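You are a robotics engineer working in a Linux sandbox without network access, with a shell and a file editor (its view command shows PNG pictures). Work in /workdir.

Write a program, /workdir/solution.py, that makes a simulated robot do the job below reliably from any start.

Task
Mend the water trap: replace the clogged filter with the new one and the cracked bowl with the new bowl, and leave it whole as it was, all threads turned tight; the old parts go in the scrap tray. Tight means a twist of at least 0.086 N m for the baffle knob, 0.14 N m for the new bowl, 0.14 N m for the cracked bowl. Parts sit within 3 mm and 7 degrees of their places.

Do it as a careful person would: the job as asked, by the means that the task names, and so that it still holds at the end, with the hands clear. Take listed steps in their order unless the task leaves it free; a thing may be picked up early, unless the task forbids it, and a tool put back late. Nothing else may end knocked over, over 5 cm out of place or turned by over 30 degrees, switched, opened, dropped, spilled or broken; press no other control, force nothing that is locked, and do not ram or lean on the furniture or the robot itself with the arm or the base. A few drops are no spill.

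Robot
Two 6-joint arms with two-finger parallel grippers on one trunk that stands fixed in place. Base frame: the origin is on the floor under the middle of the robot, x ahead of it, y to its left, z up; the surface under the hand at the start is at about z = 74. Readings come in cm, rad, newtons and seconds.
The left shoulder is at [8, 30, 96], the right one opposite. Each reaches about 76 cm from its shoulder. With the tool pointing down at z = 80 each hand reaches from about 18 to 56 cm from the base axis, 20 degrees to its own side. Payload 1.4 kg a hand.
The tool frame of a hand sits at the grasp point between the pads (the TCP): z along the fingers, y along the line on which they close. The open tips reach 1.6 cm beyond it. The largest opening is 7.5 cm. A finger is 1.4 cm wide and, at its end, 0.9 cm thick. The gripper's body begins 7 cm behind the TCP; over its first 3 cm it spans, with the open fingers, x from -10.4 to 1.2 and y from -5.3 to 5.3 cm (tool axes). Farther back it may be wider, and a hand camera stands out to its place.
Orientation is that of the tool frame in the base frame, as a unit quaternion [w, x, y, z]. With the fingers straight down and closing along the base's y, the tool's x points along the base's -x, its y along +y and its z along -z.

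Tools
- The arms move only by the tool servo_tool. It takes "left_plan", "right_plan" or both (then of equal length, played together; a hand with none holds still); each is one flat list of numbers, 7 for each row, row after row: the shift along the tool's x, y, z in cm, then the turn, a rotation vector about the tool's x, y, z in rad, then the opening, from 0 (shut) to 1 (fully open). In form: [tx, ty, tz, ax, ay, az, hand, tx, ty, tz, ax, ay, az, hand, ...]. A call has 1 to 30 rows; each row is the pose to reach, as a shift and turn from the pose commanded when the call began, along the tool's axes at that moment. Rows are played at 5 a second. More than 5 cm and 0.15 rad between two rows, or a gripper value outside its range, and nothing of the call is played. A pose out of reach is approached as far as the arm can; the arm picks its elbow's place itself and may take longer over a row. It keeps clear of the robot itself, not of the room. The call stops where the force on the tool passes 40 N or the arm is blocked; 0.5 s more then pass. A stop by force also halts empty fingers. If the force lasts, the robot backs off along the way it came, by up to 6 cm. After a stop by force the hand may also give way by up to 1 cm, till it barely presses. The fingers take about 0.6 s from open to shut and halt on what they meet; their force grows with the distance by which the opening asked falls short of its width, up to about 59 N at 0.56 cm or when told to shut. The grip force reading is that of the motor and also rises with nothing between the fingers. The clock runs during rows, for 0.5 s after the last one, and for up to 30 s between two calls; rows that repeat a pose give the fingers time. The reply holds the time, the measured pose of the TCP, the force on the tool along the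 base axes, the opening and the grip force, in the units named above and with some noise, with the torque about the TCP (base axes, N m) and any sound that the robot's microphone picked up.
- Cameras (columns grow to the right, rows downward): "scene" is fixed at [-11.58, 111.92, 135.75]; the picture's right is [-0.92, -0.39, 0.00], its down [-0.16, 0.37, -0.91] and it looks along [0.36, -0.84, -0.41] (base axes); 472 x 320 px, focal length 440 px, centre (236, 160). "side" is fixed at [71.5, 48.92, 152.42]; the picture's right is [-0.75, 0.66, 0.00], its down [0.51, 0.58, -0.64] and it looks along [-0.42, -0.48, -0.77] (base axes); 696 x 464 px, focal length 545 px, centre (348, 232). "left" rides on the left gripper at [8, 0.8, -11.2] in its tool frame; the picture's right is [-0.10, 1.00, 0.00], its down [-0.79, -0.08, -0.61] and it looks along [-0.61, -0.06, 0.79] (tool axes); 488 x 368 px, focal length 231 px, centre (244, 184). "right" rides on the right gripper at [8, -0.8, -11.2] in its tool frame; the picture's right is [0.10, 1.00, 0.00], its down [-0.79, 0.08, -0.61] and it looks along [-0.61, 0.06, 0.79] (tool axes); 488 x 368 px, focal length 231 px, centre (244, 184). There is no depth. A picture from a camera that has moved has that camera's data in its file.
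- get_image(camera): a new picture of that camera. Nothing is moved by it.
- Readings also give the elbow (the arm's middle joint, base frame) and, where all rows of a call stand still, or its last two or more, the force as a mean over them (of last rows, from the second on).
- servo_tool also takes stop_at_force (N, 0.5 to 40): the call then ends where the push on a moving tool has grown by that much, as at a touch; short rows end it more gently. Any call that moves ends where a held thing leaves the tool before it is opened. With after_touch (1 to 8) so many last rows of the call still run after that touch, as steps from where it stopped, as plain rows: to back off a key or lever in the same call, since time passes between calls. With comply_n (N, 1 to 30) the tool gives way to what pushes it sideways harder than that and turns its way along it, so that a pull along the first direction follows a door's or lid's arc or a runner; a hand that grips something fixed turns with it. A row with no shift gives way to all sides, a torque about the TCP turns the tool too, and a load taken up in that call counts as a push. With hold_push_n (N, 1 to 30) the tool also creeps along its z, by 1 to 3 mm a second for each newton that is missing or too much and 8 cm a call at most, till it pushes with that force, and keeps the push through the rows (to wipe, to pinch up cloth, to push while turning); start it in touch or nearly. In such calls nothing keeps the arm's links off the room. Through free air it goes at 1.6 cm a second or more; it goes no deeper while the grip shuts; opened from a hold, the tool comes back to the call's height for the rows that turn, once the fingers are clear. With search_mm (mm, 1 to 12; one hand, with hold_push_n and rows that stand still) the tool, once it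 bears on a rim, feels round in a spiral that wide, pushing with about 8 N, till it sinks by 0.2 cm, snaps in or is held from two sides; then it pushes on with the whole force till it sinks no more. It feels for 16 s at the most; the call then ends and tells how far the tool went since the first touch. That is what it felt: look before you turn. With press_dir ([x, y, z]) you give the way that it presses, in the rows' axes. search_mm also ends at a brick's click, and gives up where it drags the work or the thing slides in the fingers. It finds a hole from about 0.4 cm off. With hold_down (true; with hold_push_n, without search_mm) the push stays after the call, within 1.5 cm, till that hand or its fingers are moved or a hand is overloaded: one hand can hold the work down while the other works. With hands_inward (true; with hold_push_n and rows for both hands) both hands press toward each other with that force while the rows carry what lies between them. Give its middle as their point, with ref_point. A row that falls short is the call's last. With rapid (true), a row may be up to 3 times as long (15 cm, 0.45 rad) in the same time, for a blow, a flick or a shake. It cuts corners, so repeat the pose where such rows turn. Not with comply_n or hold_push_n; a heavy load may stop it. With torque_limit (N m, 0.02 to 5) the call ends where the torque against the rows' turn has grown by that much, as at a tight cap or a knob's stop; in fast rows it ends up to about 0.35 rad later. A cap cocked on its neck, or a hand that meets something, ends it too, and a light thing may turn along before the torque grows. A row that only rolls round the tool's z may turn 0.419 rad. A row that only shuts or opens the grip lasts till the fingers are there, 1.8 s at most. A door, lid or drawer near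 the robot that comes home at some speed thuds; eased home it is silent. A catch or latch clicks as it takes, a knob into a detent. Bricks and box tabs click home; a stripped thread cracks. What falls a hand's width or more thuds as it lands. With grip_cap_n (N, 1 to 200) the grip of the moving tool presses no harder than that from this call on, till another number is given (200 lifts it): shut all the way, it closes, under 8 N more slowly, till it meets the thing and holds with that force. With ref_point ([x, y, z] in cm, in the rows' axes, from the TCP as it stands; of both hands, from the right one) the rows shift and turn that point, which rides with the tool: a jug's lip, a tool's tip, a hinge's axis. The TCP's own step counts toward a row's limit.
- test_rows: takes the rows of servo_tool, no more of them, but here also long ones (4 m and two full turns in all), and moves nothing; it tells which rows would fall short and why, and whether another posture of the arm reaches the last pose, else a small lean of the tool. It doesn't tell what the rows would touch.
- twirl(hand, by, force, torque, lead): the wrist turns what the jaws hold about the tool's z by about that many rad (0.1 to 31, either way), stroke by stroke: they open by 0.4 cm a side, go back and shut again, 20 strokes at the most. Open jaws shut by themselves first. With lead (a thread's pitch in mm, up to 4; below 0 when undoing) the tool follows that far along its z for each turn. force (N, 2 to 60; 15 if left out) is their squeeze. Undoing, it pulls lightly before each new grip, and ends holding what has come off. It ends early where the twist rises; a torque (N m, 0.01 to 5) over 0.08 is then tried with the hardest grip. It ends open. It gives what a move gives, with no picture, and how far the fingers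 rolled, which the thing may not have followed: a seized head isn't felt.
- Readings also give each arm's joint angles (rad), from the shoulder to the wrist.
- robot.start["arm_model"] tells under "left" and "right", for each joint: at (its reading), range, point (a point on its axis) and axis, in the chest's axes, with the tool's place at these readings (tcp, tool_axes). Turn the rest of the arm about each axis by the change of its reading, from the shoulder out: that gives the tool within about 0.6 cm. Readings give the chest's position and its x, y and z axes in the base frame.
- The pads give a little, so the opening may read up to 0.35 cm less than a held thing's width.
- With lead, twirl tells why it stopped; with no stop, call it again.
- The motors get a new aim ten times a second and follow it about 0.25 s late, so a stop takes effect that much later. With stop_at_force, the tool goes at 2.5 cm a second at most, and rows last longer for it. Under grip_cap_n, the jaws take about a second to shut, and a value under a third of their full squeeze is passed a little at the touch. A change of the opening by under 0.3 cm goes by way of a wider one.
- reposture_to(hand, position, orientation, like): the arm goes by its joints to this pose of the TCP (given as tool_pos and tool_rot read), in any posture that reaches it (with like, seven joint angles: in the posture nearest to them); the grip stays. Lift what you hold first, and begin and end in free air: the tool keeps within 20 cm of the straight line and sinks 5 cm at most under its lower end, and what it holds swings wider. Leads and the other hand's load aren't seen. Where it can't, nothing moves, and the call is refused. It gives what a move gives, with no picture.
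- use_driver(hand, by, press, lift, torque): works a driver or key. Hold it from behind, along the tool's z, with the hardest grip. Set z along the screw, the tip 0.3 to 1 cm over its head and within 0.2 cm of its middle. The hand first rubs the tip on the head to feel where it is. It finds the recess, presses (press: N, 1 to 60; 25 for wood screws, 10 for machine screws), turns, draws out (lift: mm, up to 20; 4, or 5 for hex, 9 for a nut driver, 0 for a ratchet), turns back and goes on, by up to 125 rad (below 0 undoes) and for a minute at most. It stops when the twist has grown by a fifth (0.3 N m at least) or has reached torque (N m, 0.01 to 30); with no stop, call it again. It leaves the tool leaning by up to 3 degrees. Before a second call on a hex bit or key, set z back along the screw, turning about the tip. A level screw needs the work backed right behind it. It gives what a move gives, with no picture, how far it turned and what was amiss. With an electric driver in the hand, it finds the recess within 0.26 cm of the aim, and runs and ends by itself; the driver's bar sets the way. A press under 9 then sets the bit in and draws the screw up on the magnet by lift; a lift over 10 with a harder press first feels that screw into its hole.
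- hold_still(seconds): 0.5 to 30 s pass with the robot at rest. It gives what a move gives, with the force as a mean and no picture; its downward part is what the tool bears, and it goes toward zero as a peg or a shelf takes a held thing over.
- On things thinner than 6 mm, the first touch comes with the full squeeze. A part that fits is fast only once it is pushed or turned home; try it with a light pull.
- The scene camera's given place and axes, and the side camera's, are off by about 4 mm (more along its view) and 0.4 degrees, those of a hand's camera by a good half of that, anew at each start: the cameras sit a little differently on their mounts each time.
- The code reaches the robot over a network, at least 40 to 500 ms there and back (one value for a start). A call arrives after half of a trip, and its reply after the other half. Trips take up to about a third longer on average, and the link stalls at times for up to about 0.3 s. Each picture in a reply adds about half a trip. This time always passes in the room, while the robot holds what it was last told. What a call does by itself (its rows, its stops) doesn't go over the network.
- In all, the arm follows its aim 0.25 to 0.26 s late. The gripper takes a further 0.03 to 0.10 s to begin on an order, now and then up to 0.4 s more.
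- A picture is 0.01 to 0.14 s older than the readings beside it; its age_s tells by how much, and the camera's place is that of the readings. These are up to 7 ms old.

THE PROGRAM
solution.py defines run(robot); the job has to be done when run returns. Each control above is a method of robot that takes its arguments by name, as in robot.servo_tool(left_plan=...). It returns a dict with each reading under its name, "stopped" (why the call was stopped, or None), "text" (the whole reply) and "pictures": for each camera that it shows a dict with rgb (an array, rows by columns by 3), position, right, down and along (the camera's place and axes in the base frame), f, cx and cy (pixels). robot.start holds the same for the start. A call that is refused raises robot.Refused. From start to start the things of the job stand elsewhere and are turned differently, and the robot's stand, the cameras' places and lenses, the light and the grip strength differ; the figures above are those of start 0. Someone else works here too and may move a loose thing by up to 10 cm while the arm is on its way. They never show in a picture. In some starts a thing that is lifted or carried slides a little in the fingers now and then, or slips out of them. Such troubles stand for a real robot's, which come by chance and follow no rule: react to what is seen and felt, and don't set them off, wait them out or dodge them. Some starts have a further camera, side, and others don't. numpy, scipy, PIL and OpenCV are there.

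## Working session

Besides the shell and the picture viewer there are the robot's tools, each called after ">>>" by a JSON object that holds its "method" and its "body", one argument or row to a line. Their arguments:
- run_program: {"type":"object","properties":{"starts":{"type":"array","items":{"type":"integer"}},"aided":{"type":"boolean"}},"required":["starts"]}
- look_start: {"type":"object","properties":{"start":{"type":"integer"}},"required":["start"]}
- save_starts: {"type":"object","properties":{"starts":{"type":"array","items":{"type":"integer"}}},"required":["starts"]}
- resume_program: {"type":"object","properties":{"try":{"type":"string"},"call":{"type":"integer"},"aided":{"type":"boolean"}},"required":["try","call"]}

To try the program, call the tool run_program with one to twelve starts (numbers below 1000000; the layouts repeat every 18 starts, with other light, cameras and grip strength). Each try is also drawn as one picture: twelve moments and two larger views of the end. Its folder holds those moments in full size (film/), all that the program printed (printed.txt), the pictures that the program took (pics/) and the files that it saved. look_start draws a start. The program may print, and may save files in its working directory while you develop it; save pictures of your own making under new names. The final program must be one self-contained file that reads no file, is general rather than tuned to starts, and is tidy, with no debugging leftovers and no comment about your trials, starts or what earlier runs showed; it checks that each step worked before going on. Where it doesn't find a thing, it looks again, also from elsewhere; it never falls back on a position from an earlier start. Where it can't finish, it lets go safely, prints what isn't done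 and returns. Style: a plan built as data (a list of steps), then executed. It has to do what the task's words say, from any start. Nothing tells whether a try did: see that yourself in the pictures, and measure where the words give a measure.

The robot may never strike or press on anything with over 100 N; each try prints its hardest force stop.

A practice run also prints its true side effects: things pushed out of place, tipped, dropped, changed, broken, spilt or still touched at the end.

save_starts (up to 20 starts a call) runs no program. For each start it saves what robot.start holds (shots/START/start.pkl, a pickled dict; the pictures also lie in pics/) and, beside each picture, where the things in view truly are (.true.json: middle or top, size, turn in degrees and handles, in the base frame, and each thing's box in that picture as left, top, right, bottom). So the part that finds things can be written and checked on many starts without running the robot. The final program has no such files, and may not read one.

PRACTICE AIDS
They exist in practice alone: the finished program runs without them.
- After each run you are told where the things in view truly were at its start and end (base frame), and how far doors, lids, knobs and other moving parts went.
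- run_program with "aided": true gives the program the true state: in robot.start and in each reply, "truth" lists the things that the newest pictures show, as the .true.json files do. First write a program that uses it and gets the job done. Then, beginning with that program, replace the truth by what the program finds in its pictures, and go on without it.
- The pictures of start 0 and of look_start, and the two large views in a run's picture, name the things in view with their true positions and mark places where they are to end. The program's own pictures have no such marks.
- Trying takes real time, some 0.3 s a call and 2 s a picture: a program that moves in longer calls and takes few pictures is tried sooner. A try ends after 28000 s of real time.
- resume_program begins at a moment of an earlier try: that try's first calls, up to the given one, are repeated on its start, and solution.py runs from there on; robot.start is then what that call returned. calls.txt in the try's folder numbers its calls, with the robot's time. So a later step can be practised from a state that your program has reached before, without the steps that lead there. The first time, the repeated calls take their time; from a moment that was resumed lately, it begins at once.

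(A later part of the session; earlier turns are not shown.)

View /workdir/view/m050.png

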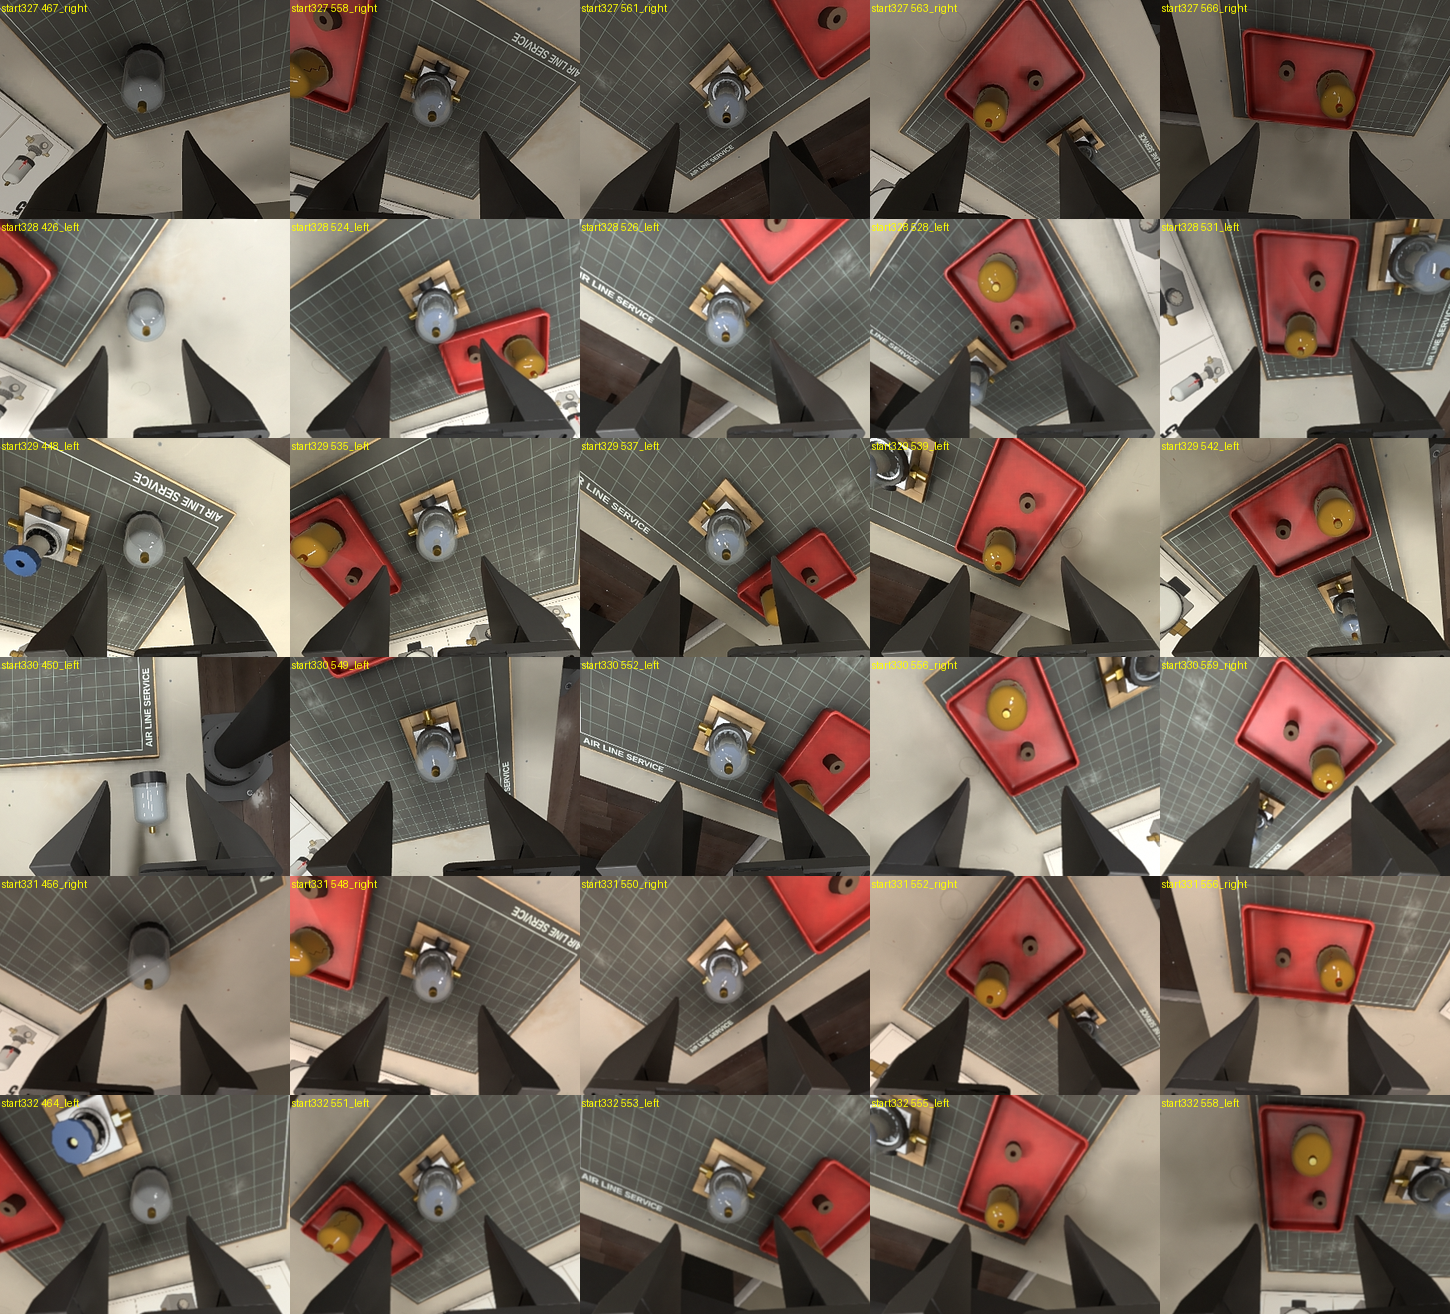

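View /workdir/view/m051.png

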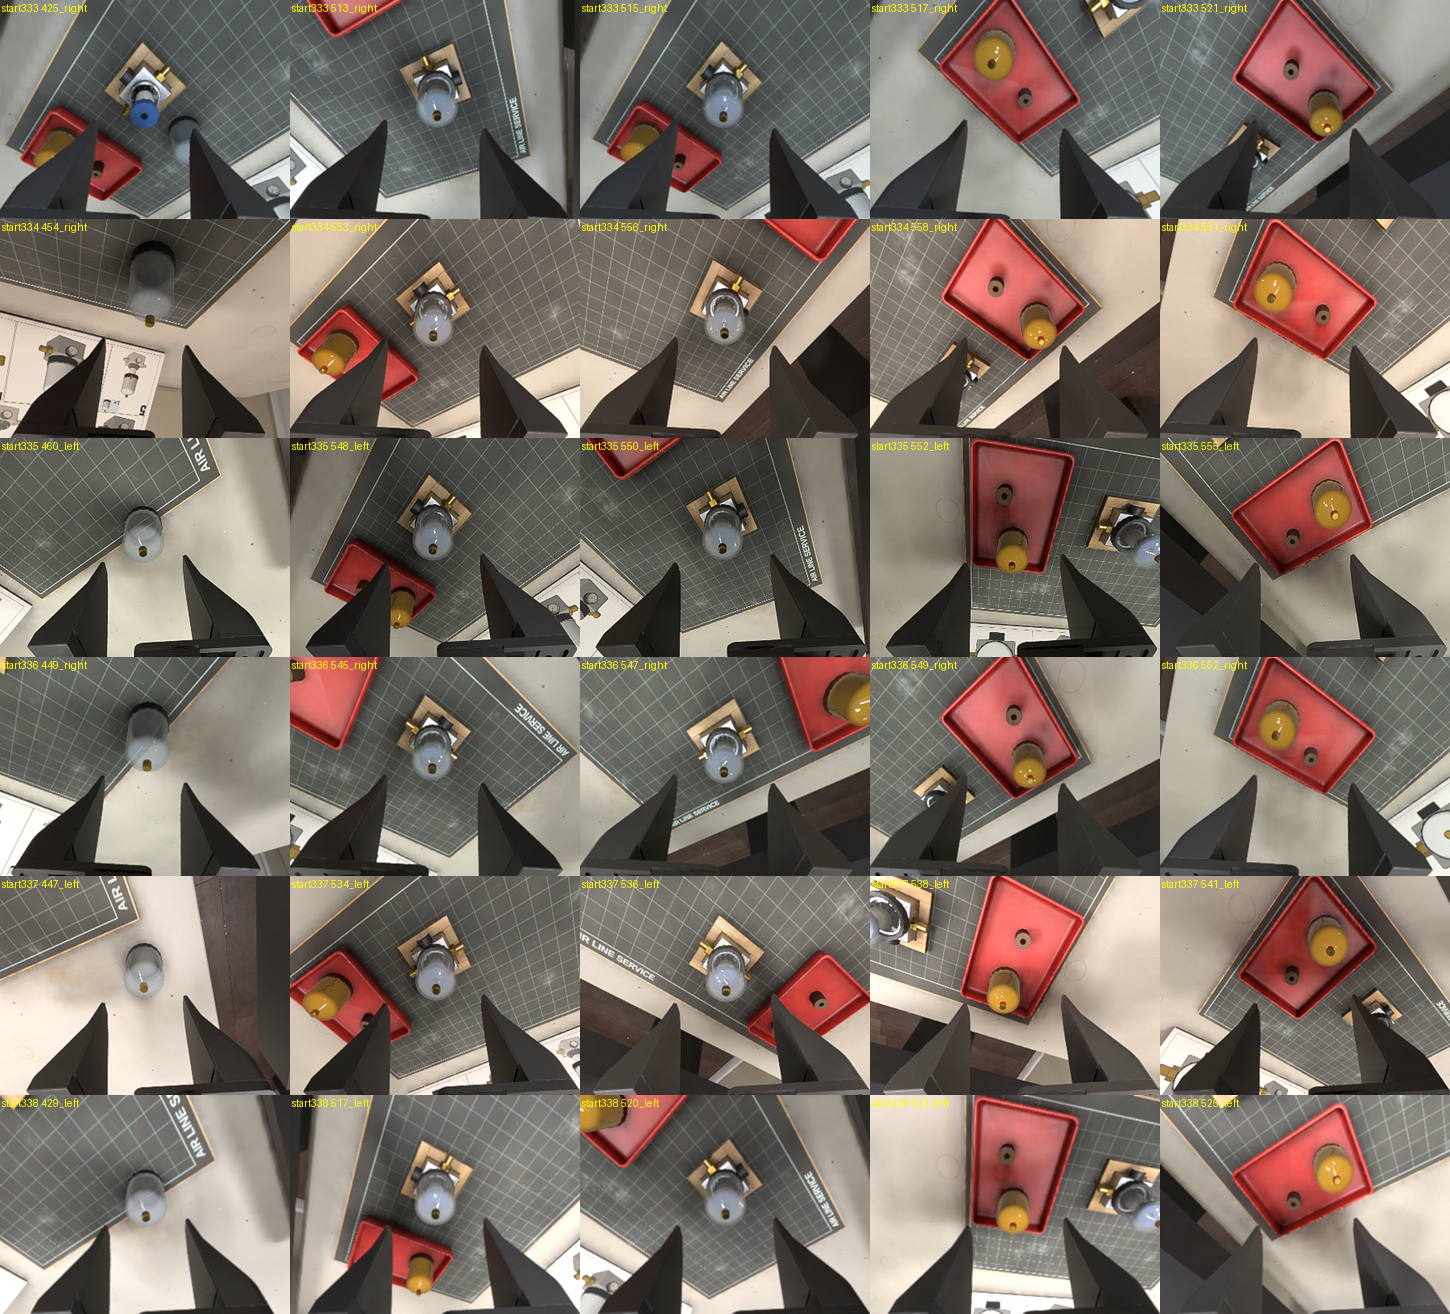

